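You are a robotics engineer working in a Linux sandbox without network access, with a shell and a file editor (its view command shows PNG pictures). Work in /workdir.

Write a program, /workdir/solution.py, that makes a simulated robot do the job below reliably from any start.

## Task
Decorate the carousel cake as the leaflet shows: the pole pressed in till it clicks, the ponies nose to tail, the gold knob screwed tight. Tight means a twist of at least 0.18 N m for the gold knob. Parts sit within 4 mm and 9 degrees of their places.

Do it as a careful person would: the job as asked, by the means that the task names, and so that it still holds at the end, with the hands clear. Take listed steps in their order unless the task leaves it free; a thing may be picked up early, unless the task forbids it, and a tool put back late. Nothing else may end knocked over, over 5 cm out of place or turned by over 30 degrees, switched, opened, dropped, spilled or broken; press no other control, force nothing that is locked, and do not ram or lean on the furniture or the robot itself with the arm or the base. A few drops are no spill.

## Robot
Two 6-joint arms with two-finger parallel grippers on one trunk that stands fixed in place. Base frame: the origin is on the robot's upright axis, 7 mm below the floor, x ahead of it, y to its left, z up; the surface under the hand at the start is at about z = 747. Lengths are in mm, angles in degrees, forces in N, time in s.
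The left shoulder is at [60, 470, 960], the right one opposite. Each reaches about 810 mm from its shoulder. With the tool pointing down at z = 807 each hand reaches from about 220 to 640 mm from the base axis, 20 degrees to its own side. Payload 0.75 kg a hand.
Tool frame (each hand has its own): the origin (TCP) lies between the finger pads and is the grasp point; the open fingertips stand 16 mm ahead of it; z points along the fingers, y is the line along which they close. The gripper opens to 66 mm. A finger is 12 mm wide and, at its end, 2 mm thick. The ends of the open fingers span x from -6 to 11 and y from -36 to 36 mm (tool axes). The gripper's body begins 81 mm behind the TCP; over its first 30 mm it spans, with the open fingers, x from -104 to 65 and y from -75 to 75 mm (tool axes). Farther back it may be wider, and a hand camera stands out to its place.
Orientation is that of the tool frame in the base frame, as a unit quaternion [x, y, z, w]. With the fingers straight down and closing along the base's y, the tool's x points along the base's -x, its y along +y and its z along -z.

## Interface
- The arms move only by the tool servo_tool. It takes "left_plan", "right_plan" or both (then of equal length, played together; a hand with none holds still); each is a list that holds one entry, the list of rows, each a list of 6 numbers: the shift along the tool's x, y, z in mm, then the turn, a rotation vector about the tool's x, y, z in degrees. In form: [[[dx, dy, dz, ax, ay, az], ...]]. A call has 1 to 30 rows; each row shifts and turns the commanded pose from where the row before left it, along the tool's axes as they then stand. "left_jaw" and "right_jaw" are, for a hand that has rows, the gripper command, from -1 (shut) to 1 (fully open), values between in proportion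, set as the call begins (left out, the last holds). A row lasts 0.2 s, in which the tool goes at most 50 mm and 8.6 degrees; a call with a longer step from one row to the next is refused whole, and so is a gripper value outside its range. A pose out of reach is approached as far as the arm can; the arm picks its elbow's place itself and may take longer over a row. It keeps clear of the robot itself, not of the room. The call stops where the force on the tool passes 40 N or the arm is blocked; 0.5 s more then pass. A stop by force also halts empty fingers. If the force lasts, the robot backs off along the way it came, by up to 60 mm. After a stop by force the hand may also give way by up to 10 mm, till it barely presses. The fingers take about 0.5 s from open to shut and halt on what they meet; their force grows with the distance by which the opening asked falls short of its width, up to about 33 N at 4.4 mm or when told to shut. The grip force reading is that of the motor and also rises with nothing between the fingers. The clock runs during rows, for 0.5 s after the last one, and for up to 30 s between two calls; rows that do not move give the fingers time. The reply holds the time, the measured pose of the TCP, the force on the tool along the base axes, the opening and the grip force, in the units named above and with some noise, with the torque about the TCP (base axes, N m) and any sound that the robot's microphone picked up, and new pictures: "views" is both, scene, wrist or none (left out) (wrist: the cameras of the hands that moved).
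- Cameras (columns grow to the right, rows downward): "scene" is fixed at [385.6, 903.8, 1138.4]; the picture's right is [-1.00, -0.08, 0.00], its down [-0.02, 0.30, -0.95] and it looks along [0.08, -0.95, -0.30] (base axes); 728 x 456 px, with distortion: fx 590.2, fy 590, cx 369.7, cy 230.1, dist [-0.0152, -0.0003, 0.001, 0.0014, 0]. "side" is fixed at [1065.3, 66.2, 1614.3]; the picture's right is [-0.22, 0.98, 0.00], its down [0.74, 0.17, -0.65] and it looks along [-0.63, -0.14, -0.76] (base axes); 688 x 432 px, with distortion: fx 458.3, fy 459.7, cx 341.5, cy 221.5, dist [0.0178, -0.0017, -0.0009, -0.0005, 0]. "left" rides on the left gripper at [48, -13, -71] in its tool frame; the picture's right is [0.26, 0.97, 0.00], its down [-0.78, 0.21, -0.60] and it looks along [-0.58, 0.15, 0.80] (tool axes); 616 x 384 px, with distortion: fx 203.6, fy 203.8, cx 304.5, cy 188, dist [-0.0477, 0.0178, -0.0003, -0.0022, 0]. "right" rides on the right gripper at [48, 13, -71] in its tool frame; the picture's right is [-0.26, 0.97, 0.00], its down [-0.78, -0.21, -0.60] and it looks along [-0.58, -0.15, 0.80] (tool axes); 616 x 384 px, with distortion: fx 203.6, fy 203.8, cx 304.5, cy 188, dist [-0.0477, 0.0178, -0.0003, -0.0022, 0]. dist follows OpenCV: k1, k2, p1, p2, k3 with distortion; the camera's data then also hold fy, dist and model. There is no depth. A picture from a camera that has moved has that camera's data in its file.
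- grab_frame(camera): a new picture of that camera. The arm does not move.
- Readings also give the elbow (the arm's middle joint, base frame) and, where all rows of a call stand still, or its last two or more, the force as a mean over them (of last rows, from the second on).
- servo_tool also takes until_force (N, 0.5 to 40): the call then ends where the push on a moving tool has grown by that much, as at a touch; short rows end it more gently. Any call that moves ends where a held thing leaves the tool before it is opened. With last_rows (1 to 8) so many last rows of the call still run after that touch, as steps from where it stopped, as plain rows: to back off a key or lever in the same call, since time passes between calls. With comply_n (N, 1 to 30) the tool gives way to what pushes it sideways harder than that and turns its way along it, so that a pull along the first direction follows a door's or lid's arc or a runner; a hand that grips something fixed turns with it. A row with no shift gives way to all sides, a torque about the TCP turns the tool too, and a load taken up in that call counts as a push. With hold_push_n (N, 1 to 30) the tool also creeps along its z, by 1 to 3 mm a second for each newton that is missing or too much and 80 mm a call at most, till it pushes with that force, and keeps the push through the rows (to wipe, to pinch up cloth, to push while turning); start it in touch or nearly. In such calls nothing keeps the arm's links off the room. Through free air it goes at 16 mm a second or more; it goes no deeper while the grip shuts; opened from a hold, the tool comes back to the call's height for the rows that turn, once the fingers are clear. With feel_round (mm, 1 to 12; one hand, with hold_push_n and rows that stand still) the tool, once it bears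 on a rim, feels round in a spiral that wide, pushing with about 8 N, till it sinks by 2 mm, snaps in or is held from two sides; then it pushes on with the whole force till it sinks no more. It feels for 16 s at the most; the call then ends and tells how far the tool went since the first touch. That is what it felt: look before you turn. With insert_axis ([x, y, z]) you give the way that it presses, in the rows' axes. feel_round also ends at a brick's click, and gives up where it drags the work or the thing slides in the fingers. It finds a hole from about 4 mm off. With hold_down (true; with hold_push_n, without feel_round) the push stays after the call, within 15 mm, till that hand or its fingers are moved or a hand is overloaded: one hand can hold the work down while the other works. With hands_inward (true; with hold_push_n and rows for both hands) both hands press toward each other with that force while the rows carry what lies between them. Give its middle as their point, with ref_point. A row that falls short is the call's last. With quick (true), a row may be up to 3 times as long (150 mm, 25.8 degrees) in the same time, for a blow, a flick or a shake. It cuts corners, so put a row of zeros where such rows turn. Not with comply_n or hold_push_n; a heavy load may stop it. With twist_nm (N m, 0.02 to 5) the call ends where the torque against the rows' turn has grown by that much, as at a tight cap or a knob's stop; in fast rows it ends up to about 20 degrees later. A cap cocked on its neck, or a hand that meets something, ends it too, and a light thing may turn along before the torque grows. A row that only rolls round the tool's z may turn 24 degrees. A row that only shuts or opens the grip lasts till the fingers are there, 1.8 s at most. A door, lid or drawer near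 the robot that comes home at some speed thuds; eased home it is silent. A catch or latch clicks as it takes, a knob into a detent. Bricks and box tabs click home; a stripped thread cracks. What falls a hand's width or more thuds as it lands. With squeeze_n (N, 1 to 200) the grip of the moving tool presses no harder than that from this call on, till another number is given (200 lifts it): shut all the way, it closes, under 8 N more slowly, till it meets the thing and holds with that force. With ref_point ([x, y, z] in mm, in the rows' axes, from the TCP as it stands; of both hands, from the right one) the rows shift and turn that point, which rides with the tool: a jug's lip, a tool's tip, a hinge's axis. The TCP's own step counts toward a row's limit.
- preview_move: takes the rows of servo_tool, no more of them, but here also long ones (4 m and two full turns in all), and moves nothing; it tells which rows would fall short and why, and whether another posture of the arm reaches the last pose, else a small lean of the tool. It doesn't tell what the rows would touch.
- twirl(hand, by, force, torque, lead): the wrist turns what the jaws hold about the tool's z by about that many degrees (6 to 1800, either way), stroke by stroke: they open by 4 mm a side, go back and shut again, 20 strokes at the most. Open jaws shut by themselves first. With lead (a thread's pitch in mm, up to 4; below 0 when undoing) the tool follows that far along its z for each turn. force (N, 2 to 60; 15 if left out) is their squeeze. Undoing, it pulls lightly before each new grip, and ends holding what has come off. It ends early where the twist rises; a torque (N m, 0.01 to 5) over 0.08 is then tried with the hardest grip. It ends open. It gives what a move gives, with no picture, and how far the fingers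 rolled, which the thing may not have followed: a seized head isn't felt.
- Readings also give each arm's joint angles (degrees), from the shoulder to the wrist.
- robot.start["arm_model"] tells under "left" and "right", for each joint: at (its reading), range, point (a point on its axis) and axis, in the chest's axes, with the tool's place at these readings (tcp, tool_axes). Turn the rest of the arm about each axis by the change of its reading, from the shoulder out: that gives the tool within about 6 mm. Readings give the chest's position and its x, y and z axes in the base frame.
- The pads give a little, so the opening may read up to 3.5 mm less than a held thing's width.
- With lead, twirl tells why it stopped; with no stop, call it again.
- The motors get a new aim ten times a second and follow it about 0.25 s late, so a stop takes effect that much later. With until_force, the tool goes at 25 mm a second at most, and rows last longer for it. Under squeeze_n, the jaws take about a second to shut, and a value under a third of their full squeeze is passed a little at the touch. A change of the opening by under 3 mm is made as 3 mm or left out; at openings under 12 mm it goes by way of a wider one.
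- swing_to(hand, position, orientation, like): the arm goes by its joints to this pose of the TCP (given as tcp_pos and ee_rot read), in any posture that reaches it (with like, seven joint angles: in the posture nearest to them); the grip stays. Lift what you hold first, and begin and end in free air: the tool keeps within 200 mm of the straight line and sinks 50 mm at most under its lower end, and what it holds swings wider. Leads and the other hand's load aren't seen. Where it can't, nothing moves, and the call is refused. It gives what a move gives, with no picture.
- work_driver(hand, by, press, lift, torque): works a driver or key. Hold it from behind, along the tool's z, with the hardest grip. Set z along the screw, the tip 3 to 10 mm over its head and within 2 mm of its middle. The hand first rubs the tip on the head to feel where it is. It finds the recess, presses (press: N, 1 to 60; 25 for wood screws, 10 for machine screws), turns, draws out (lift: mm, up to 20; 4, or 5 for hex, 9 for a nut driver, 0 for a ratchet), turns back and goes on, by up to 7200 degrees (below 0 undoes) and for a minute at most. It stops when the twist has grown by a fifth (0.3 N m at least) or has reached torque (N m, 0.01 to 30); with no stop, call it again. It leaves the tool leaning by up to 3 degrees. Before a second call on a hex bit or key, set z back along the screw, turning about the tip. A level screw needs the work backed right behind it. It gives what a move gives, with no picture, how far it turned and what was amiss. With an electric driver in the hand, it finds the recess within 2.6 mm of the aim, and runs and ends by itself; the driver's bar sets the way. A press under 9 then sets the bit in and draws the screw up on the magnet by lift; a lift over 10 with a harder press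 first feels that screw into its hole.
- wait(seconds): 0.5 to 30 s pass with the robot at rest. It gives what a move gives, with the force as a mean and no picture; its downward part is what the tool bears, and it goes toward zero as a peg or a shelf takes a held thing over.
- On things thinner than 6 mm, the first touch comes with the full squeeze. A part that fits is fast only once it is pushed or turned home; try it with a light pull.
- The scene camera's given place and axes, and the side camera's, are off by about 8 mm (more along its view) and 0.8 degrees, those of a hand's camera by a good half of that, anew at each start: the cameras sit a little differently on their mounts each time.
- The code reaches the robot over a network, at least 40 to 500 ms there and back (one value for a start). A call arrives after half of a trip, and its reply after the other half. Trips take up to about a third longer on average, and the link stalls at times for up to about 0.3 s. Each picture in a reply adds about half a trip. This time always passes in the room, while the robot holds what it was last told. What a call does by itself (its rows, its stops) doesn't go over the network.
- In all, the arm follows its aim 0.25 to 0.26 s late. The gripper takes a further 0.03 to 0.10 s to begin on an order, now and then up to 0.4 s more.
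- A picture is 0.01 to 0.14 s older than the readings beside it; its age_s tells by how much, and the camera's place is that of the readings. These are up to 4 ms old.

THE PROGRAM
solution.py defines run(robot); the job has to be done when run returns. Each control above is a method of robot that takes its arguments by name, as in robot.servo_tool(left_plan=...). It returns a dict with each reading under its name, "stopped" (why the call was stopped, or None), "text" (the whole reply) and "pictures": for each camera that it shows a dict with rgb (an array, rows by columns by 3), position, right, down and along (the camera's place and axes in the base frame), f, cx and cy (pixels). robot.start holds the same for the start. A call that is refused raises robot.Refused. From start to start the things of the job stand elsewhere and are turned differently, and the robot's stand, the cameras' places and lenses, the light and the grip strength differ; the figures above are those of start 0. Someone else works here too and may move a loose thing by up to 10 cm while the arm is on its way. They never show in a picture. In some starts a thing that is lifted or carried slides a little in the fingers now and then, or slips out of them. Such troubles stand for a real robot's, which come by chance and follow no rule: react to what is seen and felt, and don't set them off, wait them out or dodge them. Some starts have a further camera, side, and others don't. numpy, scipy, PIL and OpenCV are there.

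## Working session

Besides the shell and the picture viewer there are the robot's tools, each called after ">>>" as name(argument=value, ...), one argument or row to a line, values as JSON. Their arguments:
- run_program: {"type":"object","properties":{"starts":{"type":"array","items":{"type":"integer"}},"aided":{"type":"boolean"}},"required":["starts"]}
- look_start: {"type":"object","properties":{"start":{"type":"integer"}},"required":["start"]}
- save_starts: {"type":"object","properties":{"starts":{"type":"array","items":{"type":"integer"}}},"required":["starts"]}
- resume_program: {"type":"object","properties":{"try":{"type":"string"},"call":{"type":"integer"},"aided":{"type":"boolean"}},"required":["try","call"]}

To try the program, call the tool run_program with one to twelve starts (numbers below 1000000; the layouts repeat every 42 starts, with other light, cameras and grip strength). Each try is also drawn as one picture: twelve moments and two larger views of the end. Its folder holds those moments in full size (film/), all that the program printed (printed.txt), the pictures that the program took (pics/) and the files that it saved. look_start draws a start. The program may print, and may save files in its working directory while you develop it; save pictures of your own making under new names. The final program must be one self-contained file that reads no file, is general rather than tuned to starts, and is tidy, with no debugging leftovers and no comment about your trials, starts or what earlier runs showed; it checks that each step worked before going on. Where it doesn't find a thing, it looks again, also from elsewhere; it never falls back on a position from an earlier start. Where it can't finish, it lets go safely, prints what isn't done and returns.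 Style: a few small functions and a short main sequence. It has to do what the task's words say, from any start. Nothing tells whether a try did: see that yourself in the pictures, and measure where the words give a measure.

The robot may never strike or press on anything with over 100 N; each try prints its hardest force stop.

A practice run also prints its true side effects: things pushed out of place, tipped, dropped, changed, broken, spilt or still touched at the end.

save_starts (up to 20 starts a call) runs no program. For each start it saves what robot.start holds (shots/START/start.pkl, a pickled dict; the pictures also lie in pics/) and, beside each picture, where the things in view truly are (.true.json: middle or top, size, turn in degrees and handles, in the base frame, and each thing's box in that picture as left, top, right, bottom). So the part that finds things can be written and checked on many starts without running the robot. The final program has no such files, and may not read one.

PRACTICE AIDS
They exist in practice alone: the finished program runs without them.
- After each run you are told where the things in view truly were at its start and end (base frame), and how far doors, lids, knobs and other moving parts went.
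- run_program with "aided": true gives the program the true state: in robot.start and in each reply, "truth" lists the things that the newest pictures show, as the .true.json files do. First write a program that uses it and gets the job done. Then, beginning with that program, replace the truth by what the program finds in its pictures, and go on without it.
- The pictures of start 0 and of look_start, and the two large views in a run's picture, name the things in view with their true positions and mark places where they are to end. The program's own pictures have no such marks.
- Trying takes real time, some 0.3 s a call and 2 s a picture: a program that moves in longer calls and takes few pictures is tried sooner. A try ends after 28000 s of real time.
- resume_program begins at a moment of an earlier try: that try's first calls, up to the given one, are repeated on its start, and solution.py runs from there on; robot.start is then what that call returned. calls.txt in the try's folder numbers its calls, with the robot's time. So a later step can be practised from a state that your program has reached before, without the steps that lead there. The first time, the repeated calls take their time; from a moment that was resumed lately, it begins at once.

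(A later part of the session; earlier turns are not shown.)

>>> look_start(
  start=2,
)

```text
t: 0.0
left_tcp_pos: [351.5, 14.6, 980.4]
left_ee_rot: [0.004, 1.0, 0.011, -0.009]
left_force: [-0.1, -0.3, 0.2]
left_wrist_torque: [-0.02, -0.07, 0.01]
left_grip_width: 66.0
left_grip_force: 0.0
left_joint angles: [57.3, 43.4, 0.0, 38.4, 0.2, 99.8, 56.9]
left_elbow: [194.9, 260.0, 1136.9]
right_tcp_pos: [363.1, -468.3, 1107.8]
right_ee_rot: [0.0, 1.0, 0.0, -0.01]
right_force: [0.7, 0.2, 0.2]
right_wrist_torque: [0.02, -0.02, -0.02]
right_grip_width: 66.0
right_grip_force: 0.0
right_joint angles: [0.3, -9.4, 0.0, 91.4, 0.0, 99.1, 0.3]
right_elbow: [70.0, -470.0, 1266.1]
chest position: [-0.1, 0.1, 960.1]
chest axes: [[1.0, 0.0, 0.0], [0.0, 1.0, 0.0], [0.0, 0.0, 1.0]]
pictures: runs/003_start2/pics/000_scene.png, runs/003_start2/pics/000_right.png, runs/003_start2/pics/000_left.png, runs/003_start2/pics/000_side.png
```

```bash
cd /workdir; cat > solution.py <<'EOF'
import numpy as np, pickle
from scipy.spatial.transform import Rotation as Ro
from PIL import Image

def run(robot):
    s=robot.start
    print(s.get('truth'))
    h='left'
    p=np.array(s[h+'_tcp_pos']);R=Ro.from_quat(s[h+'_ee_rot']).as_matrix()
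    c=s['pictures'][h]
    Rc=R.T@np.array([c['right'],c['down'],c['along']]).T
    pc=R.T@(c['position']-p)
    cur=[p,R]
    def go(p1,R1,**kw):
        p0,R0=cur
        rv=Ro.from_matrix(R0.T@R1).as_rotvec()
        n=int(max(np.linalg.norm(p1-p0)/30,np.degrees(np.linalg.norm(rv))/7))+1
        rows=[];Rk=R0
        for i in range(n):
            rows.append(list(Rk.T@(p1-p0)/n)+list(np.degrees(rv)/n));Rk=Rk@Ro.from_rotvec(rv/n).as_matrix()
        r=robot.servo_tool(**{h+'_plan':[rows+[[0]*6]*2]},**kw)
        cur[:]=[p1,R1]
        print('cmd',p1.round(1),Ro.from_matrix(R1).as_quat().round(3));print(r['text'])
        return r
    def look(cp,at):
        a=np.array(at,float)-cp;a/=np.linalg.norm(a)
        rt=np.cross([0,0,1],a);rt/=np.linalg.norm(rt)
        d=np.cross(a,rt)
        Rt=np.array([rt,d,a]).T@Rc.T
        Rt=Ro.from_matrix(Rt).as_matrix()
        return go(np.array(cp)-Rt@pc,Rt,views='both')
    r=look([480,-150,1080],[760,-180,880])
    print(r.keys()); print(r.get('truth'))
    look([560,-100,1020],[760,-120,900])
    look([560,-200,1020],[760,-260,900])
EOF
```

```text
(no output)
```

>>> run_program(
  starts=[2],
  aided=true,
)

```text
start 2: the program ran to its end; ended at 6 s after 3 calls; force stops 0; side effects: none; picture: runs/004_start2/film.png
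truly, at the start (base frame, mm): carousel ring cake middle [473.0, -195.0, 793.0], turned -96.0 degrees; carousel deck middle [583.0, 57.0, 756.0], turned -83.0 degrees; carousel barrel middle [594.0, -609.0, 784.0], turned -31.0 degrees; white sugar pony middle [520.0, -404.0, 793.0], turned -92.0 degrees; pink sugar pony middle [461.0, -480.0, 793.0], turned -92.0 degrees; white sugar pony middle [514.0, -560.0, 793.0], turned -92.0 degrees; pink sugar pony middle [517.0, -482.0, 793.0], turned -92.0 degrees; white sugar pony middle [459.0, -558.0, 793.0], turned -92.0 degrees; pink sugar pony middle [464.0, -402.0, 793.0], turned -92.0 degrees; striped canopy middle [380.0, 114.0, 766.0], turned -81.0 degrees; blue flag middle [579.0, 192.0, 779.0], turned -113.0 degrees; pink meringue middle [294.0, -380.0, 762.0], turned -116.0 degrees; yellow meringue middle [288.0, -90.0, 762.0], turned 157.0 degrees; pink meringue middle [436.0, -684.0, 762.0], turned -103.0 degrees; yellow meringue middle [346.0, -402.0, 762.0], turned 100.0 degrees; pink meringue middle [490.0, -687.0, 762.0], turned 95.0 degrees
truly, at the end (base frame, mm): carousel ring cake middle [473.0, -195.0, 793.0], turned -96.0 degrees; carousel deck middle [583.0, 57.0, 756.0], turned -83.0 degrees; carousel barrel middle [594.0, -609.0, 784.0], turned -31.0 degrees; white sugar pony middle [520.0, -404.0, 793.0], turned -92.0 degrees; pink sugar pony middle [461.0, -480.0, 793.0], turned -92.0 degrees; white sugar pony middle [514.0, -560.0, 793.0], turned -92.0 degrees; pink sugar pony middle [517.0, -482.0, 793.0], turned -92.0 degrees; white sugar pony middle [459.0, -558.0, 793.0], turned -92.0 degrees; pink sugar pony middle [464.0, -402.0, 793.0], turned -92.0 degrees; striped canopy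 middle [380.0, 114.0, 766.0], turned -81.0 degrees; blue flag middle [579.0, 192.0, 779.0], turned -113.0 degrees; pink meringue middle [294.0, -380.0, 762.0], turned -116.0 degrees; yellow meringue middle [288.0, -90.0, 762.0], turned 157.0 degrees; pink meringue middle [436.0, -684.0, 762.0], turned -103.0 degrees; yellow meringue middle [346.0, -402.0, 762.0], turned 100.0 degrees; pink meringue middle [490.0, -687.0, 762.0], turned 95.0 degrees
ink meringue', 'centre': [294.0, -380.0, 762.0], 'size': [24.0, 24.0, 29.0], 'yaw': -116.0, 'tilt': 0, 'foot_top_z': [748.0, 777.0]}, {'name': 'yellow meringue', 'centre': [288.0, -90.0, 762.0], 'size': [24.0, 24.0, 29.0], 'yaw': 157.0, 'tilt': 0, 'foot_top_z': [748.0, 777.0]}, {'name': 'pink meringue', 'centre': [436.0, -684.0, 762.0], 'size': [24.0, 24.0, 29.0], 'yaw': -103.0, 'tilt': 0, 'foot_top_z': [748.0, 777.0]}, {'name': 'yellow meringue', 'centre': [346.0, -402.0, 762.0], 'size': [24.0, 24.0, 29.0], 'yaw': 100.0, 'tilt': 0, 'foot_top_z': [748.0, 777.0]}, {'name': 'pink meringue', 'centre': [490.0, -687.0, 762.0], 'size': [24.0, 24.0, 29.0], 'yaw': 95.0, 'tilt': 0, 'foot_top_z': [748.0, 777.0]}]
cmd [ 633.4 -107.7  974. ] [0.175 0.965 0.016 0.194]
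t: 3.5
left_tcp_pos: [411.9, 72.2, 905.5]
left_ee_rot: [0.014, 0.999, 0.024, 0.035]
left_force: [11.4, -14.7, 0.7]
left_mean force: [11.18, -14.26, 0.06]
left_wrist_torque: [0.06, 0.16, 0.16]
left_grip_width: 66.0
left_grip_force: 0.0
left_joint angles: [50.3, 38.6, 0.0, 61.6, -4.9, 79.4, 49.6]
left_elbow: [209.2, 290.0, 1157.1]
right_tcp_pos: [363.2, -468.3, 1107.8]
right_ee_rot: [0.0, 1.0, 0.0, -0.009]
right_force: [2.8, -1.5, 1.5]
right_mean force: [3.04, -0.12, 2.21]
right_wrist_torque: [0.0, 0.1, 0.02]
right_grip_width: 66.0
right_grip_force: 0.1
right_joint angles: [0.3, -9.4, 0.0, 91.4, 0.0, 99.1, 0.3]
right_elbow: [70.0, -470.0, 1266.1]
left joints allow a turn about the tool's z of: [220.0, -120.0]
chest position: [-0.1, 0.1, 960.1]
chest axes: [[1.0, 0.0, 0.0], [0.0, 1.0, 0.0], [0.0, 0.0, 1.0]]
cmd [ 631.3 -221.8  975.3] [ 0.266  0.942 -0.003  0.203]
t: 5.2
left_tcp_pos: [435.9, 1.3, 910.2]
left_ee_rot: [0.07, 0.996, 0.0, 0.052]
left_force: [-5.6, 7.9, 1.0]
left_wrist_torque: [0.0, -0.13, 0.13]
left_grip_width: 66.0
left_grip_force: 0.0
left_joint angles: [52.7, 62.7, 0.0, 14.9, -4.5, 98.4, 43.8]
left_elbow: [238.1, 235.8, 1044.8]
left hand out of reach, approached as far as the arm can: row 3 (row 3: the arm is stretched; short by 8.0 mm and 1.0 degrees)
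right_tcp_pos: [363.2, -468.3, 1107.8]
right_ee_rot: [0.0, 1.0, 0.0, -0.009]
right_force: [2.3, 0.0, 2.2]
right_wrist_torque: [-0.03, 0.13, 0.0]
right_grip_width: 66.0
right_grip_force: 0.1
right_joint angles: [0.3, -9.4, 0.0, 91.4, 0.0, 99.1, 0.3]
right_elbow: [70.0, -470.0, 1266.1]
left joints allow a turn about the tool's z of: [210.0, -130.0]
chest position: [-0.1, 0.1, 960.1]
chest axes: [[1.0, 0.0, 0.0], [0.0, 1.0, 0.0], [0.0, 0.0, 1.0]]
```

```bash
cd /workdir; ls -R runs/004_start2; cat runs/004_start2/calls.txt | cut -c1-300; grep -v "'name'" runs/004_start2/printed.txt | head -40
```

```text
runs/004_start2:
calls.txt
film
film.png
pics
printed.txt
solution.py

runs/004_start2/film:
00_0s.png
01_0s.png
02_1s.png
03_1s.png
04_1s.png
05_3s.png
06_3s.png
07_5s.png
08_5s.png
09_5s.png
10_6s.png
11_6s.png

runs/004_start2/pics:
000_left.json
000_left.png
000_right.json
000_right.png
000_scene.json
000_scene.png
000_side.json
000_side.png
001_left.json
001_left.png
001_scene.json
001_scene.png
002_left.json
002_left.png
002_scene.json
002_scene.png
003_left.json
003_left.png
003_scene.json
003_scene.png
1 1.0 s servo_tool
2 3.5 s servo_tool
3 5.2 s servo_tool
cmd [ 549.5 -157.8 1028.3] [0.18  0.971 0.012 0.155]
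t: 1.0
left_tcp_pos: [364.6, 1.7, 987.7]
left_ee_rot: [0.015, 1.0, 0.01, 0.004]
left_force: [-5.2, 7.7, -0.1]
left_wrist_torque: [-0.12, 0.07, 0.06]
left_grip_width: 66.0
left_grip_force: 0.0
left_joint angles: [57.3, 54.7, 0.0, 15.3, -1.1, 110.8, 55.2]
left_elbow: [211.0, 235.0, 1085.1]
left hand out of reach, approached as far as the arm can: row 1 (row 1: the arm is stretched; short by 8.0 mm and 1.0 degrees)
right_tcp_pos: [363.2, -468.3, 1107.8]
right_ee_rot: [0.0, 1.0, 0.0, -0.009]
right_force: [3.1, 0.1, 1.2]
right_wrist_torque: [-0.02, 0.09, -0.03]
right_grip_width: 66.0
right_grip_force: 0.1
right_joint angles: [0.3, -9.4, 0.0, 91.4, 0.0, 99.1, 0.3]
right_elbow: [70.0, -470.0, 1266.1]
left joints allow a turn about the tool's z of: [230.0, -120.0]
chest position: [-0.1, 0.1, 960.1]
chest axes: [[1.0, 0.0, 0.0], [0.0, 1.0, 0.0], [0.0, 0.0, 1.0]]
dict_keys(['stopped', 'text', 't', 'left_tcp_pos', 'left_ee_rot', 'left_force', 'left_wrist_torque', 'left_grip_width', 'left_grip_force', 'left_joint angles', 'left_elbow', 'left hand out of reach, approached as far as the arm can', 'right_tcp_pos', 'right_ee_rot', 'right_force', 'right_wrist_torque', 'right_grip_width', 'right_grip_force', 'right_joint angles', 'right_elbow', "left joints allow a turn about the tool's z of", 'chest position', 'chest axes', 'truth', 'pictures'])
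cmd [ 633.4 -107.7  974. ] [0.175 0.965 0.016 0.194]
t: 3.5
left_tcp_pos: [411.9, 72.2, 905.5]
left_ee_rot: [0.014, 0.999, 0.024, 0.035]
left_force: [11.4, -14.7, 0.7]
left_mean force: [11.18, -14.26, 0.06]
left_wrist_torque: [0.06, 0.16, 0.16]
left_grip_width: 66.0
left_grip_force: 0.0
left_joint angles: [50.3, 38.6, 0.0, 61.6, -4.9, 79.4, 49.6]
left_elbow: [209.2, 290.0, 1157.1]
right_tcp_pos: [363.2, -468.3, 1107.8]
right_ee_rot: [0.0, 1.0, 0.0, -0.009]
right_force: [2.8, -1.5, 1.5]
right_mean force: [3.04, -0.12, 2.21]
right_wrist_torque: [0.0, 0.1, 0.02]
right_grip_width: 66.0
```

View /workdir/runs/004_start2/film.png

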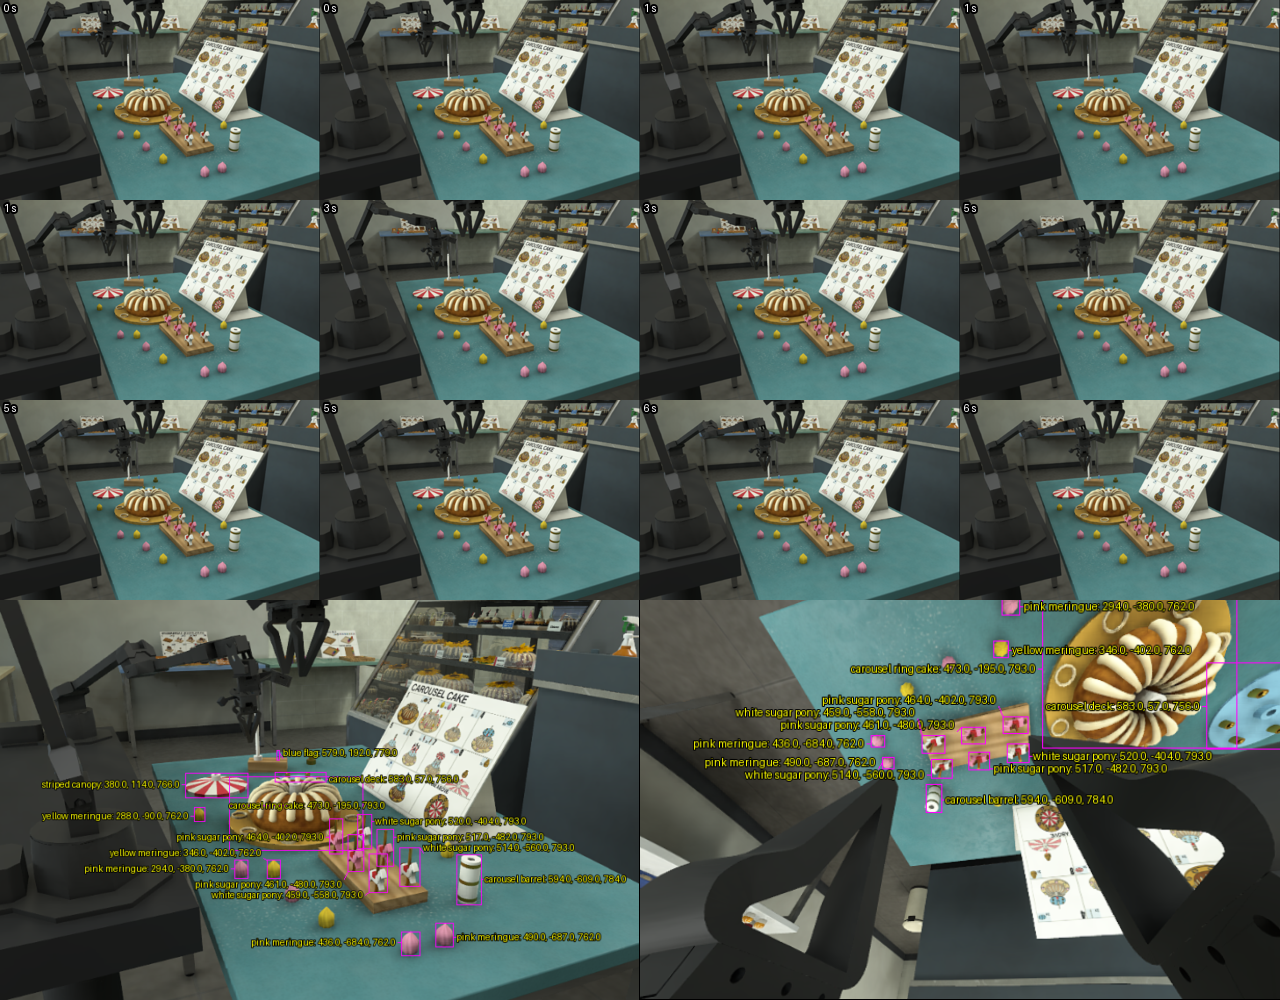

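```bash
cd /workdir; cat > lay.py <<'EOF'
import pickle,json,glob,numpy as np
def things(i):
    seen={}
    for f in glob.glob(f'shots/{i}/pics/*.true.json'):
        for t in json.load(open(f))['things']:
            seen[(t['name'],tuple(t.get('centre',t.get('top'))))]=t
    return list(seen.values())
if __name__=='__main__':
  for i in range(30):
    s=pickle.load(open(f'shots/{i}/start.pkl','rb'))
    L=np.array(s['arm_model']['left']['point'][1][:2]);R=np.array(s['arm_model']['right']['point'][1][:2])
    T=things(i)
    d=lambda t:(int(np.linalg.norm(t['centre'][:2]-L)),int(np.linalg.norm(t['centre'][:2]-R)))
    g=lambda n:[t for t in T if n in t['name']]
    c=g('cake')[0]
    print(i,L,R,'z',c['foot_top_z'][0],'cake',c['centre'][:2],c['yaw'],d(c),'deck',[d(t) for t in g('deck')],'can',[d(t) for t in g('canopy')],'flag',[d(t) for t in g('flag')],'bar',[d(t) for t in g('barrel')],'pony',max(min(d(t)) for t in g('pony')),g('pony')[0]['yaw'],'mer',[min(d(t)) for t in g('mer')],list(s['pictures']).count('side'))
EOF
python3 lay.py
```

```text
0 [ 60. 470.] [  60. -470.] z 747.0 cake [463.0, 13.0] -93.0 (609, 629) deck [(523, 873)] can [(338, 806)] flag [(511, 989)] bar [(958, 635)] pony 567 -98.0 mer [402, 282, 225, 424, 434] 1
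1 [ 60. 470.] [  60. -470.] z 730.0 cake [436.0, 29.0] -91.0 (579, 624) deck [(494, 864)] can [(324, 806)] flag [(421, 998)] bar [(709, 351)] pony 565 -82.0 mer [399, 395, 331, 450, 299] 1
2 [ 60. 470.] [  60. -470.] z 748.0 cake [473.0, -195.0] -96.0 (782, 496) deck [(666, 742)] can [(478, 665)] flag [(588, 841)] bar [(1203, 551)] pony 464 -92.0 mer [250, 443, 432, 293, 481] 1
3 [ 60. 470.] [  60. -470.] z 747.0 cake [458.0, 52.0] -87.0 (577, 656) deck [(488, 902)] can [(317, 810)] flag [(342, 980)] bar [(1074, 641)] pony 613 -94.0 mer [392, 485, 237, 482, 399] 1
4 [ 60. 470.] [  60. -470.] z 736.0 cake [466.0, -148.0] -94.0 (739, 518) deck [(642, 771)] can [(429, 669)] flag [(621, 911)] bar [(939, 352)] pony 509 -92.0 mer [278, 376, 657, 324, 320] 1
5 [ 60. 470.] [  60. -470.] z 743.0 cake [474.0, -122.0] -96.0 (722, 540) deck [(551, 790)] can [(423, 672)] flag [(468, 895)] bar [(820, 275)] pony 493 -93.0 mer [191, 504, 643, 324, 567] 1
6 [ 60. 470.] [  60. -470.] z 740.0 cake [492.0, -25.0] -90.0 (657, 620) deck [(631, 910)] can [(385, 768)] flag [(482, 970)] bar [(1132, 583)] pony 563 -93.0 mer [399, 355, 321, 358, 395] 1
7 [ 60. 470.] [  60. -470.] z 746.0 cake [468.0, -72.0] -91.0 (678, 569) deck [(521, 785)] can [(370, 696)] flag [(397, 854)] bar [(930, 360)] pony 516 -84.0 mer [355, 403, 474, 251, 415] 1
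8 [ 60. 470.] [  60. -470.] z 730.0 cake [437.0, -31.0] -85.0 (627, 578) deck [(485, 835)] can [(326, 735)] flag [(480, 977)] bar [(917, 663)] pony 539 -83.0 mer [362, 378, 493, 648, 260] 1
9 [ 60. 470.] [  60. -470.] z 735.0 cake [464.0, -115.0] -97.0 (710, 537) deck [(660, 818)] can [(500, 728)] flag [(507, 887)] bar [(857, 375)] pony 512 -93.0 mer [351, 292, 244, 442, 365] 1
10 [ 60. 470.] [  60. -470.] z 750.0 cake [488.0, -115.0] -91.0 (724, 556) deck [(615, 788)] can [(422, 709)] flag [(639, 961)] bar [(1150, 496)] pony 521 -89.0 mer [326, 275, 565, 243, 362] 1
11 [ 60. 470.] [  60. -470.] z 731.0 cake [420.0, 7.0] -88.0 (586, 597) deck [(555, 890)] can [(355, 811)] flag [(346, 937)] bar [(901, 607)] pony 550 -88.0 mer [345, 361, 418, 566, 299] 1
12 [ 60. 470.] [  60. -470.] z 747.0 cake [487.0, 26.0] -92.0 (616, 654) deck [(512, 909)] can [(327, 828)] flag [(498, 1041)] bar [(819, 367)] pony 582 -91.0 mer [303, 432, 434, 472, 217] 1
13 [ 60. 470.] [  60. -470.] z 748.0 cake [494.0, 36.0] 179.0 (613, 666) deck [(559, 925)] can [(345, 809)] flag [(646, 1083)] bar [(941, 239)] pony 571 -95.0 mer [412, 355, 352, 420, 402] 1
14 [ 60. 470.] [  60. -470.] z 732.0 cake [460.0, -101.0] -95.0 (697, 544) deck [(566, 781)] can [(389, 722)] flag [(511, 892)] bar [(1087, 369)] pony 467 -96.0 mer [233, 529, 364, 298, 232] 1
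15 [ 60. 470.] [  60. -470.] z 749.0 cake [495.0, -78.0] -98.0 (699, 585) deck [(658, 886)] can [(459, 741)] flag [(495, 938)] bar [(1115, 528)] pony 521 -97.0 mer [273, 359, 526, 333, 581] 1
16 [ 60. 470.] [  60. -470.] z 742.0 cake [414.0, 40.0] -88.0 (556, 620) deck [(468, 890)] can [(292, 799)] flag [(456, 1042)] bar [(938, 314)] pony 535 -85.0 mer [377, 325, 435, 607, 403] 1
17 [ 60. 470.] [  60. -470.] z 741.0 cake [488.0, -27.0] -87.0 (655, 615) deck [(551, 862)] can [(392, 763)] flag [(481, 963)] bar [(1037, 702)] pony 618 -86.0 mer [670, 461, 401, 383, 443] 1
18 [ 60. 470.] [  60. -470.] z 748.0 cake [437.0, -78.0] -94.0 (665, 543) deck [(559, 802)] can [(396, 713)] flag [(470, 915)] bar [(893, 235)] pony 506 -89.0 mer [404, 372, 326, 338, 193] 1
19 [ 60. 470.] [  60. -470.] z 733.0 cake [429.0, -101.0] -92.0 (679, 521) deck [(570, 773)] can [(388, 725)] flag [(540, 922)] bar [(835, 405)] pony 508 -93.0 mer [239, 302, 340, 361, 383] 1
20 [ 60. 470.] [  60. -470.] z 734.0 cake [483.0, 9.0] -86.0 (625, 639) deck [(519, 874)] can [(347, 775)] flag [(446, 964)] bar [(664, 396)] pony 548 -91.0 mer [374, 615, 562, 376, 311] 1
21 [ 60. 470.] [  60. -470.] z 746.0 cake [448.0, -73.0] -91.0 (667, 555) deck [(557, 799)] can [(393, 719)] flag [(612, 1003)] bar [(1073, 358)] pony 511 -94.0 mer [326, 364, 343, 655, 308] 1
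22 [ 60. 470.] [  60. -470.] z 731.0 cake [489.0, -128.0] -89.0 (735, 548) deck [(604, 767)] can [(420, 701)] flag [(554, 884)] bar [(1025, 374)] pony 572 -100.0 mer [298, 312, 424, 365, 213] 1
23 [ 60. 470.] [  60. -470.] z 745.0 cake [498.0, -91.0] -90.0 (711, 579) deck [(592, 826)] can [(362, 814)] flag [(581, 937)] bar [(747, 346)] pony 568 -87.0 mer [643, 332, 665, 512, 341] 1
24 [ 60. 470.] [  60. -470.] z 739.0 cake [503.0, 16.0] -94.0 (634, 657) deck [(614, 930)] can [(405, 827)] flag [(635, 1095)] bar [(913, 352)] pony 600 -106.0 mer [442, 249, 427, 465, 405] 1
25 [ 60. 470.] [  60. -470.] z 746.0 cake [499.0, 18.0] -98.0 (630, 656) deck [(549, 938)] can [(346, 881)] flag [(601, 1075)] bar [(871, 386)] pony 568 -93.0 mer [421, 295, 630, 369, 379] 1
26 [ 60. 470.] [  60. -470.] z 734.0 cake [474.0, -89.0] -82.0 (695, 562) deck [(531, 787)] can [(413, 671)] flag [(472, 898)] bar [(1054, 654)] pony 560 -85.0 mer [348, 311, 386, 707, 430] 1
27 [ 60. 470.] [  60. -470.] z 742.0 cake [500.0, -104.0] -89.0 (723, 572) deck [(604, 798)] can [(401, 717)] flag [(599, 951)] bar [(1116, 322)] pony 515 -91.0 mer [209, 392, 601, 369, 354] 1
28 [ 60. 470.] [  60. -470.] z 735.0 cake [525.0, -13.0] -92.0 (670, 651) deck [(592, 889)] can [(417, 800)] flag [(533, 989)] bar [(1048, 424)] pony 608 -86.0 mer [711, 482, 389, 414, 439] 1
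29 [ 60. 470.] [  60. -470.] z 748.0 cake [504.0, -33.0] -92.0 (670, 622) deck [(592, 883)] can [(382, 793)] flag [(448, 982)] bar [(771, 412)] pony 585 -89.0 mer [339, 330, 329, 423, 457] 1
```

```bash
cd /workdir; python3 -c "
import pickle,numpy as np
from scipy.spatial.transform import Rotation as Ro
np.set_printoptions(precision=3,suppress=True,linewidth=150)
for i in [0,7]:
  s=pickle.load(open(f'shots/{i}/start.pkl','rb'))
  for h in ['left','right']:
    m=s['arm_model'][h]
    R=np.eye(3);t=np.zeros(3)
    print(h)
    for a,p,ax in zip(m['at'],m['point'],m['axis']):
        p=np.array(p);ax=np.array(ax)
        print(R@p+t,R@ax)
        Q=Ro.from_rotvec(-np.radians(a)*ax).as_matrix()
        t=R@(p-Q@p)+t;R=R@Q
    print('tcp',R@m['tcp']+t);print((R@np.array(m['tool_axes']).T).T.ravel())
for i in range(0,30,3):
  s=pickle.load(open(f'shots/{i}/start.pkl','rb'))
  for h in ['left','right']:
    c=s['pictures'][h];p=np.array(s[h+'_tcp_pos']);R=Ro.from_quat(s[h+'_ee_rot']).as_matrix()
    print(i,h,p,R.T@(c['position']-p),R.T@c['along'],R.T@c['right'],c['f'],c['rgb'].shape,c['dist'])
"
```

```text
left
[ 60. 470. -48.] [ 0.  0. -1.]
[ 60. 470.   0.] [-0.  1.  0.]
[ 60. 470.   0.] [0. 0. 0.]
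[119.573 469.996 299.962] [-0.  1.  0.]
[119.487 469.965 499.968] [ 0.  0. -1.]
[119.487 469.973 599.919] [0. 1. 0.]
[119.463 469.965 704.65 ] [ 0. -0. -1.]
tcp [119.378 469.954 799.677]
[ 1.    -0.001  0.001  0.001  1.     0.    -0.001  0.     1.   ]
right
[  60.  -470.   -48.1] [0. 0. 1.]
[  60. -470.   -0.] [0. 1. 0.]
[  60. -470.   -0.] [0. 0. 0.]
[ 119.52  -469.998  299.982] [ 0.  1. -0.]
[ 119.486 -469.951  500.023] [ 0. -0.  1.]
[ 119.466 -470.038  600.023] [ 0.  1. -0.]
[ 119.439 -470.02   704.844] [ 0. -0.  1.]
tcp [ 119.403 -469.986  799.763]
[ 1.     0.001  0.001 -0.001  1.     0.    -0.001 -0.     1.   ]
left
[ 60.  470.  -48.1] [ 0.  0. -1.]
[ 60. 470.   0.] [-0.  1.  0.]
[ 60. 470.   0.] [0. 0. 0.]
[119.478 470.    300.014] [-0.  1.  0.]
[119.485 469.966 500.066] [ 0. -0. -1.]
[119.434 470.048 600.044] [-0.  1.  0.]
[119.445 469.967 704.776] [ 0.  0. -1.]
tcp [119.349 469.931 799.802]
[ 1.    -0.001  0.001  0.001  1.     0.    -0.001 -0.     1.   ]
right
[  60. -470.  -48.] [0. 0. 1.]
[  60. -470.    0.] [0. 1. 0.]
[  60. -470.    0.] [0. 0. 0.]
[ 119.583 -469.99   300.031] [0. 1. 0.]
[ 119.611 -469.956  499.989] [-0.  0.  1.]
[ 119.582 -470.002  600.01 ] [ 0.  1. -0.]
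[ 119.565 -469.995  704.732] [-0.  0.  1.]
tcp [ 119.537 -469.961  799.751]
[ 1.     0.001  0.001 -0.001  1.    -0.    -0.001  0.     1.   ]
0 left [ 282.8   59.9 1060.3] [ 48.768 -12.34  -70.305] [-0.579  0.154  0.801] [0.257 0.966 0.   ] 203.6 (384, 616, 3) [-0.048  0.018 -0.    -0.002  0.   ]
0 right [ 303.6 -287.7 1113. ] [ 47.75   12.665 -71.981] [-0.579 -0.153  0.8  ] [-0.258  0.966 -0.001] 203.6 (384, 616, 3) [-0.048  0.018 -0.    -0.002  0.   ]
3 left [ 282.    65.1 1053.8] [ 48.995 -12.682 -70.483] [-0.577  0.153  0.803] [0.257 0.966 0.001] 203.6 (384, 616, 3) [-0.048  0.018 -0.    -0.002  0.   ]
3 right [ 353.7 -221.5 1043.8] [ 47.774  12.712 -72.16 ] [-0.576 -0.153  0.803] [-0.257  0.966 -0.001] 203.6 (384, 616, 3) [-0.048  0.018 -0.    -0.002  0.   ]
6 left [ 349.9   44.5 1010. ] [ 49.011 -12.578 -70.483] [-0.577  0.153  0.802] [0.256 0.967 0.001] 203.6 (384, 616, 3) [-0.048  0.018 -0.    -0.002  0.   ]
6 right [ 383.  -331.3 1006. ] [ 47.501  12.906 -72.269] [-0.577 -0.153  0.802] [-0.257  0.966 -0.   ] 203.6 (384, 616, 3) [-0.048  0.018 -0.    -0.002  0.   ]
9 left [ 288.1  -15.1 1037.3] [ 48.644 -12.59  -70.037] [-0.577  0.153  0.803] [ 0.255  0.967 -0.001] 203.6 (384, 616, 3) [-0.048  0.018 -0.    -0.002  0.   ]
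9 right [ 330.5 -479.1  993.7] [ 47.38   12.652 -72.242] [-0.577 -0.153  0.802] [-0.257  0.966 -0.001] 203.6 (384, 616, 3) [-0.048  0.018 -0.    -0.002  0.   ]
12 left [349.5  42.1 981.2] [ 48.713 -12.374 -70.583] [-0.576  0.153  0.803] [ 0.256  0.967 -0.001] 203.6 (384, 616, 3) [-0.048  0.018 -0.    -0.002  0.   ]
12 right [ 356.1 -218.4 1029.4] [ 47.481  12.613 -72.104] [-0.576 -0.154  0.803] [-0.257  0.966  0.001] 203.6 (384, 616, 3) [-0.048  0.018 -0.    -0.002  0.   ]
15 left [348.6  51.8 983.4] [ 48.886 -12.672 -70.586] [-0.577  0.155  0.802] [ 0.256  0.967 -0.003] 203.6 (384, 616, 3) [-0.048  0.018 -0.    -0.002  0.   ]
15 right [ 435.5 -403.4 1028.4] [ 47.498  12.719 -72.177] [-0.577 -0.151  0.803] [-0.257  0.966 -0.003] 203.6 (384, 616, 3) [-0.048  0.018 -0.    -0.002  0.   ]
18 left [352.7  -6.4 980.7] [ 49.117 -12.23  -70.802] [-0.578  0.154  0.802] [0.258 0.966 0.001] 203.6 (384, 616, 3) [-0.048  0.018 -0.    -0.002  0.   ]
18 right [ 344.1 -305.6 1054.7] [ 47.701  12.733 -71.911] [-0.578 -0.152  0.802] [-0.254  0.967  0.001] 203.6 (384, 616, 3) [-0.048  0.018 -0.    -0.002  0.   ]
21 left [344.9  72.1 981.4] [ 48.953 -12.319 -70.356] [-0.578  0.153  0.802] [0.256 0.967 0.   ] 203.6 (384, 616, 3) [-0.048  0.018 -0.    -0.002  0.   ]
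21 right [ 376.  -353.8 1054.3] [ 47.601  12.552 -72.138] [-0.577 -0.152  0.802] [-0.258  0.966 -0.002] 203.6 (384, 616, 3) [-0.048  0.018 -0.    -0.002  0.   ]
24 left [ 350.3   38.1 1002.9] [ 49.155 -12.533 -70.612] [-0.579  0.154  0.801] [ 0.256  0.967 -0.001] 203.6 (384, 616, 3) [-0.048  0.018 -0.    -0.002  0.   ]
24 right [ 353.4 -222.4 1061.8] [ 47.728  12.667 -72.234] [-0.579 -0.153  0.801] [-0.256  0.967 -0.001] 203.6 (384, 616, 3) [-0.048  0.018 -0.    -0.002  0.   ]
27 left [350.7  33.9 975.7] [ 49.011 -12.478 -70.481] [-0.578  0.153  0.802] [0.256 0.967 0.   ] 203.6 (384, 616, 3) [-0.048  0.018 -0.    -0.002  0.   ]
27 right [ 378.  -437.5 1081.2] [ 47.529  12.903 -72.316] [-0.575 -0.153  0.804] [-0.255  0.967  0.001] 203.6 (384, 616, 3) [-0.048  0.018 -0.    -0.002  0.   ]
```

```bash
cd /workdir; mkdir -p dev; cat > dev/kin.py <<'EOF'
import numpy as np, pickle, os, sys, time
import cv2
from scipy.spatial.transform import Rotation as Ro
np.set_printoptions(precision=2,suppress=True,linewidth=170)
SIDE={'left':1,'right':-1}
def rot(v): return Ro.from_rotvec(v).as_matrix()
def rvec(R): return Ro.from_matrix(R).as_rotvec()
def Rz(a): c,s=np.cos(a),np.sin(a); return np.array([[c,-s,0],[s,c,0],[0,0,1.]])
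def Ry(a): c,s=np.cos(a),np.sin(a); return np.array([[c,0,s],[0,1.,0],[-s,0,c]])
def Rx(a): c,s=np.cos(a),np.sin(a); return np.array([[1.,0,0],[0,c,-s],[0,s,c]])
def T(R=None,p=(0,0,0)):
    M=np.eye(4)
    if R is not None: M[:3,:3]=R
    M[:3,3]=p; return M
inv=np.linalg.inv; norm=np.linalg.norm; rad=np.radians; deg=np.degrees
def unit(v): v=np.asarray(v,float); return v/norm(v)
def shoulder(h): return np.array([60,470.*SIDE[h],960])
def joints(r,h):
    q=rad(np.array(r[h+'_joint angles']))[[0,1,3,4,5,6]]; q[[0,3,5]]*=-SIDE[h]; return q
def fk(h,q):
    M=T(Rz(q[0])@Ry(q[1]),shoulder(h))@T(Ry(q[2])@Rz(q[3]),(59.5,0,300))@T(Ry(q[4])@Rz(q[5]),(0,0,300))
    return M@T(None,(0,0,199.8))
def ik(h,M):
    w=M[:3,3]-199.8*M[:3,2]-shoulder(h)
    q1=np.arctan2(w[1],w[0]); d=norm(w); L=np.hypot(59.5,300); off=np.arctan2(59.5,300)
    c=(d*d-L*L-9e4)/(600*L)
    if abs(c)>1: return None
    b=np.arccos(c)
    q2=np.arctan2(np.hypot(w[0],w[1]),w[2])-np.arctan2(300*np.sin(b),L+300*c)-off
    q3=b+off
    W=(Rz(q1)@Ry(q2+q3)).T@M[:3,:3]
    return np.array([q1,q2,q3,np.arctan2(W[1,2],W[0,2]),np.arccos(np.clip(W[2,2],-1,1)),np.arctan2(W[2,1],-W[2,0])])
def pose(r,h): return T(Ro.from_quat(r[h+'_ee_rot']).as_matrix(),r[h+'_tcp_pos'])
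def campose(c): return T(Ro.from_matrix(np.array([c['right'],c['down'],c['along']]).T).as_matrix(),c['position'])
def tool(az,tilt,roll=0.):
    "fingers point down, leaning by tilt toward azimuth az (deg)"
    return Rz(rad(az))@Ry(np.pi-rad(tilt))@Rz(rad(roll))
def rows_between(A,B,mm=30,dg=7):
    rv=rvec(A[:3,:3].T@B[:3,:3]); d=B[:3,3]-A[:3,3]
    n=int(max(norm(d)/mm,deg(norm(rv))/dg))+1
    return [list(map(float,np.r_[(A[:3,:3]@rot(rv*i/n)).T@d/n,deg(rv)/n])) for i in range(n)]
EOF
cat > dev/e1.py <<'EOF'
def run(robot):
    print(os.getcwd(),os.path.exists('/workdir/dev/kin.py'))
    s=robot.start; h='right'
    cur=[pose(s,h)]
    X=inv(cur[0])@campose(s['pictures'][h])
    def go(M,**kw):
        print('ik',deg(ik(h,M)) if ik(h,M) is not None else None)
        r=robot.servo_tool(**{h+'_plan':[rows_between(cur[0],M)+[[0]*6]*2]},**kw)
        cur[0]=M; P=pose(r,h)
        print('cmd',M[:3,3],'err',P[:3,3]-M[:3,3],deg(rvec(P[:3,:3]@M[:3,:3].T)),deg(joints(r,h)),'fk',fk(h,joints(r,h))[:3,3]-P[:3,3],[k for k in r if 'reach' in k],r[h+'_force'])
        return r
    def look(cp,at):
        a=unit(np.array(at,float)-cp);rt=unit(np.cross([0,0,1],a))
        return go(T(np.array([rt,np.cross(a,rt),a]).T,cp)@inv(X),views='wrist')
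    look([500,-300,1100],[760,-250,1000])
    look([560,-220,1060],[760,-220,1030])
    look([620,-340,1040],[760,-340,1030])
    look([640,-240,1040],[760,-230,1030])
    look([630,-150,1040],[760,-110,1030])
    look([630,-150,960],[760,-110,940])
    look([640,-240,960],[760,-230,940])
    look([640,-340,960],[760,-340,940])
    look([630,-340,930],[760,-340,860])
    look([630,-240,930],[760,-230,860])
    look([630,-150,930],[760,-110,860])
EOF
cat dev/kin.py dev/e1.py > solution.py
```

```text
(no output)
```

>>> run_program(
  starts=[2],
)

```text
start 2: the program ran to its end; ended at 24 s after 11 calls; force stops 0; side effects: none; picture: runs/005_start2/film.png
truly, at the start (base frame, mm): carousel ring cake middle [473.0, -195.0, 793.0], turned -96.0 degrees; carousel deck middle [583.0, 57.0, 756.0], turned -83.0 degrees; carousel barrel middle [594.0, -609.0, 784.0], turned -31.0 degrees; white sugar pony middle [520.0, -404.0, 793.0], turned -92.0 degrees; pink sugar pony middle [461.0, -480.0, 793.0], turned -92.0 degrees; white sugar pony middle [514.0, -560.0, 793.0], turned -92.0 degrees; pink sugar pony middle [517.0, -482.0, 793.0], turned -92.0 degrees; white sugar pony middle [459.0, -558.0, 793.0], turned -92.0 degrees; pink sugar pony middle [464.0, -402.0, 793.0], turned -92.0 degrees; striped canopy middle [380.0, 114.0, 766.0], turned -81.0 degrees; blue flag middle [579.0, 192.0, 779.0], turned -113.0 degrees; pink meringue middle [294.0, -380.0, 762.0], turned -116.0 degrees; yellow meringue middle [288.0, -90.0, 762.0], turned 157.0 degrees; pink meringue middle [436.0, -684.0, 762.0], turned -103.0 degrees; yellow meringue middle [346.0, -402.0, 762.0], turned 100.0 degrees; pink meringue middle [490.0, -687.0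, 762.0], turned 95.0 degrees
truly, at the end (base frame, mm): carousel ring cake middle [473.0, -195.0, 793.0], turned -96.0 degrees; carousel deck middle [583.0, 57.0, 756.0], turned -83.0 degrees; carousel barrel middle [594.0, -609.0, 784.0], turned -31.0 degrees; white sugar pony middle [520.0, -404.0, 793.0], turned -92.0 degrees; pink sugar pony middle [461.0, -480.0, 793.0], turned -92.0 degrees; white sugar pony middle [514.0, -560.0, 793.0], turned -92.0 degrees; pink sugar pony middle [517.0, -482.0, 793.0], turned -92.0 degrees; white sugar pony middle [459.0, -558.0, 793.0], turned -92.0 degrees; pink sugar pony middle [464.0, -402.0, 793.0], turned -92.0 degrees; striped canopy middle [380.0, 114.0, 766.0], turned -81.0 degrees; blue flag middle [579.0, 192.0, 779.0], turned -113.0 degrees; pink meringue middle [294.0, -380.0, 762.0], turned -116.0 degrees; yellow meringue middle [288.0, -90.0, 762.0], turned 157.0 degrees; pink meringue middle [436.0, -684.0, 762.0], turned -103.0 degrees; yellow meringue middle [346.0, -402.0, 762.0], turned 100.0 degrees; pink meringue middle [490.0, -687.0, 762.0], turned 95.0 degrees
/workdir/runs/005_start2 True
ik [21.75 17.11 71.91 -6.84 59.01 -2.14]
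cmd [ 579.17 -284.78 1066.05] err [-4.67 -2.12 -1.65] [-0.27  0.25 -0.54] [21.9 16.2 73.4 -7.5 58.8 -1.2] fk [-0.04 -0.33  0.47] [] [-4.9, -2.9, -1.3]
ik [ 29.32  32.32  56.93 -25.69  52.8   23.1 ]
cmd [ 645.96 -220.01 1043.79] err [-0.96 -2.19 -2.09] [-0.64  0.72 -0.36] [ 29.3  32.6  56.5 -25.8  53.9  22.8] fk [0.28 0.07 0.21] [] [-11.5, -7.8, -2.0]
ik [ 14.7   32.93  60.6  -17.61  39.54   8.62]
cmd [ 706.96 -340.01 1030.51] err [-0.46  1.01 -0.81] [-0.02  0.5  -0.36] [ 14.9  33.2  60.  -17.8  40.5   8.9] fk [-0.05 -0.04  0.17] [] [-4.7, -1.4, 1.5]
ik [ 23.49  50.58  28.44 -17.08  55.2    7.73]
cmd [ 726.55 -232.79 1029.5 ] err [ 1.55 -0.91 -0.  ] [-0.54  0.48 -0.3 ] [ 23.5  52.8  23.8 -16.9  58.2   6.8] fk [-0.2   0.28  0.36] [] [-16.1, -7.0, -3.7]
ik None
cmd [ 713.1  -124.44 1030.32] err [  9.6  -80.76  -1.12] [-0.43  0.74 -9.18] [ 25.4  56.3  17.3 -15.2  60.5   4.5] fk [ 0.17 -0.52 -0.75] ['right hand out of reach, approached as far as the arm can'] [-10.4, -5.3, -0.8]
ik None
cmd [ 712.21 -124.71  944.04] err [  9.09 -76.89   4.16] [-0.65  0.27 -8.36] [ 25.5  54.5  34.7 -16.1  48.8   7.6] fk [-0.38  0.65 -0.83] [] [1.9, 0.9, 3.3]
ik [ 23.17  52.32  39.55 -17.42  47.09  10.68]
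cmd [ 725.4  -232.89  942.45] err [ -7.6  -80.01 -17.25] [-0.94  1.78 -8.92] [ 17.9  45.6  54.9 -22.9  42.2  18.6] fk [-0.42  0.35 -1.02] [] [19.2, 6.2, -2.0]
ik [ 13.86  42.89  57.25 -15.71  37.91   7.73]
cmd [ 725.69 -340.01  942.4 ] err [-24.59 -79.09 -16.4 ] [-0.32  1.99 -9.03] [  8.1  37.1  70.1 -21.1  34.1  15.4] fk [ 0.32 -0.34 -0.08] [] [14.8, 2.9, -1.9]
ik [13.06 53.59 40.9  -6.28 61.23  0.04]
cmd [ 705.42 -340.01  885.67] err [-28.62 -74.89  -2.57] [-0.21  0.77 -9.05] [ 7.3 43.3 60.6 -8.6 53.1  5.1] fk [-0.02 -0.18  0.18] [] [-14.4, -1.1, -0.3]
ik None
cmd [ 705.25 -234.22  885.77] err [ -9.45 -79.38  -1.57] [-0.3   0.66 -8.75] [16.5 54.1 40.  -9.8 63.4  8.6] fk [-0.31  0.13  0.07] [] [-18.3, -5.7, -0.6]
ik None
cmd [ 702.86 -127.59  887.09] err [   0.14 -129.71   -0.59] [ -0.39   0.65 -15.05] [20.7 66.4 15.6 -8.5 74.1  4.4] fk [-0.17 -0.16  0.26] ['right hand out of reach, approached as far as the arm can'] [-9.3, -2.4, 1.1]
```

```bash
cd /workdir; cat > mont.py <<'EOF'
import sys
from PIL import Image,ImageDraw
# mont.py out cols scale [rot] [crop=l,t,r,b] files...
a=sys.argv[1:];out,cols,sc=a[0],int(a[1]),float(a[2]);a=a[3:]
rot=False;crop=None
if a[0]=='rot':rot=True;a=a[1:]
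if a[0].startswith('crop='):crop=tuple(map(int,a[0][5:].split(',')));a=a[1:]
ims=[]
for f in a:
    im=Image.open(f).convert('RGB')
    if crop:im=im.crop(crop)
    if rot:im=im.rotate(180)
    im=im.resize((int(im.width*sc),int(im.height*sc)),Image.LANCZOS)
    ImageDraw.Draw(im).text((3,3),f.split('/')[-1],fill=(255,0,255));ims.append(im)
W=max(i.width for i in ims);H=max(i.height for i in ims)
o=Image.new('RGB',(W*cols,H*((len(ims)+cols-1)//cols)))
for k,im in enumerate(ims):o.paste(im,(k%cols*W,k//cols*H))
o.save(out)
EOF
python3 mont.py tmp/a.png 3 1 rot runs/005_start2/pics/00[1-9]_right.png runs/005_start2/pics/01*_right.png
```

```text
(no output)
```

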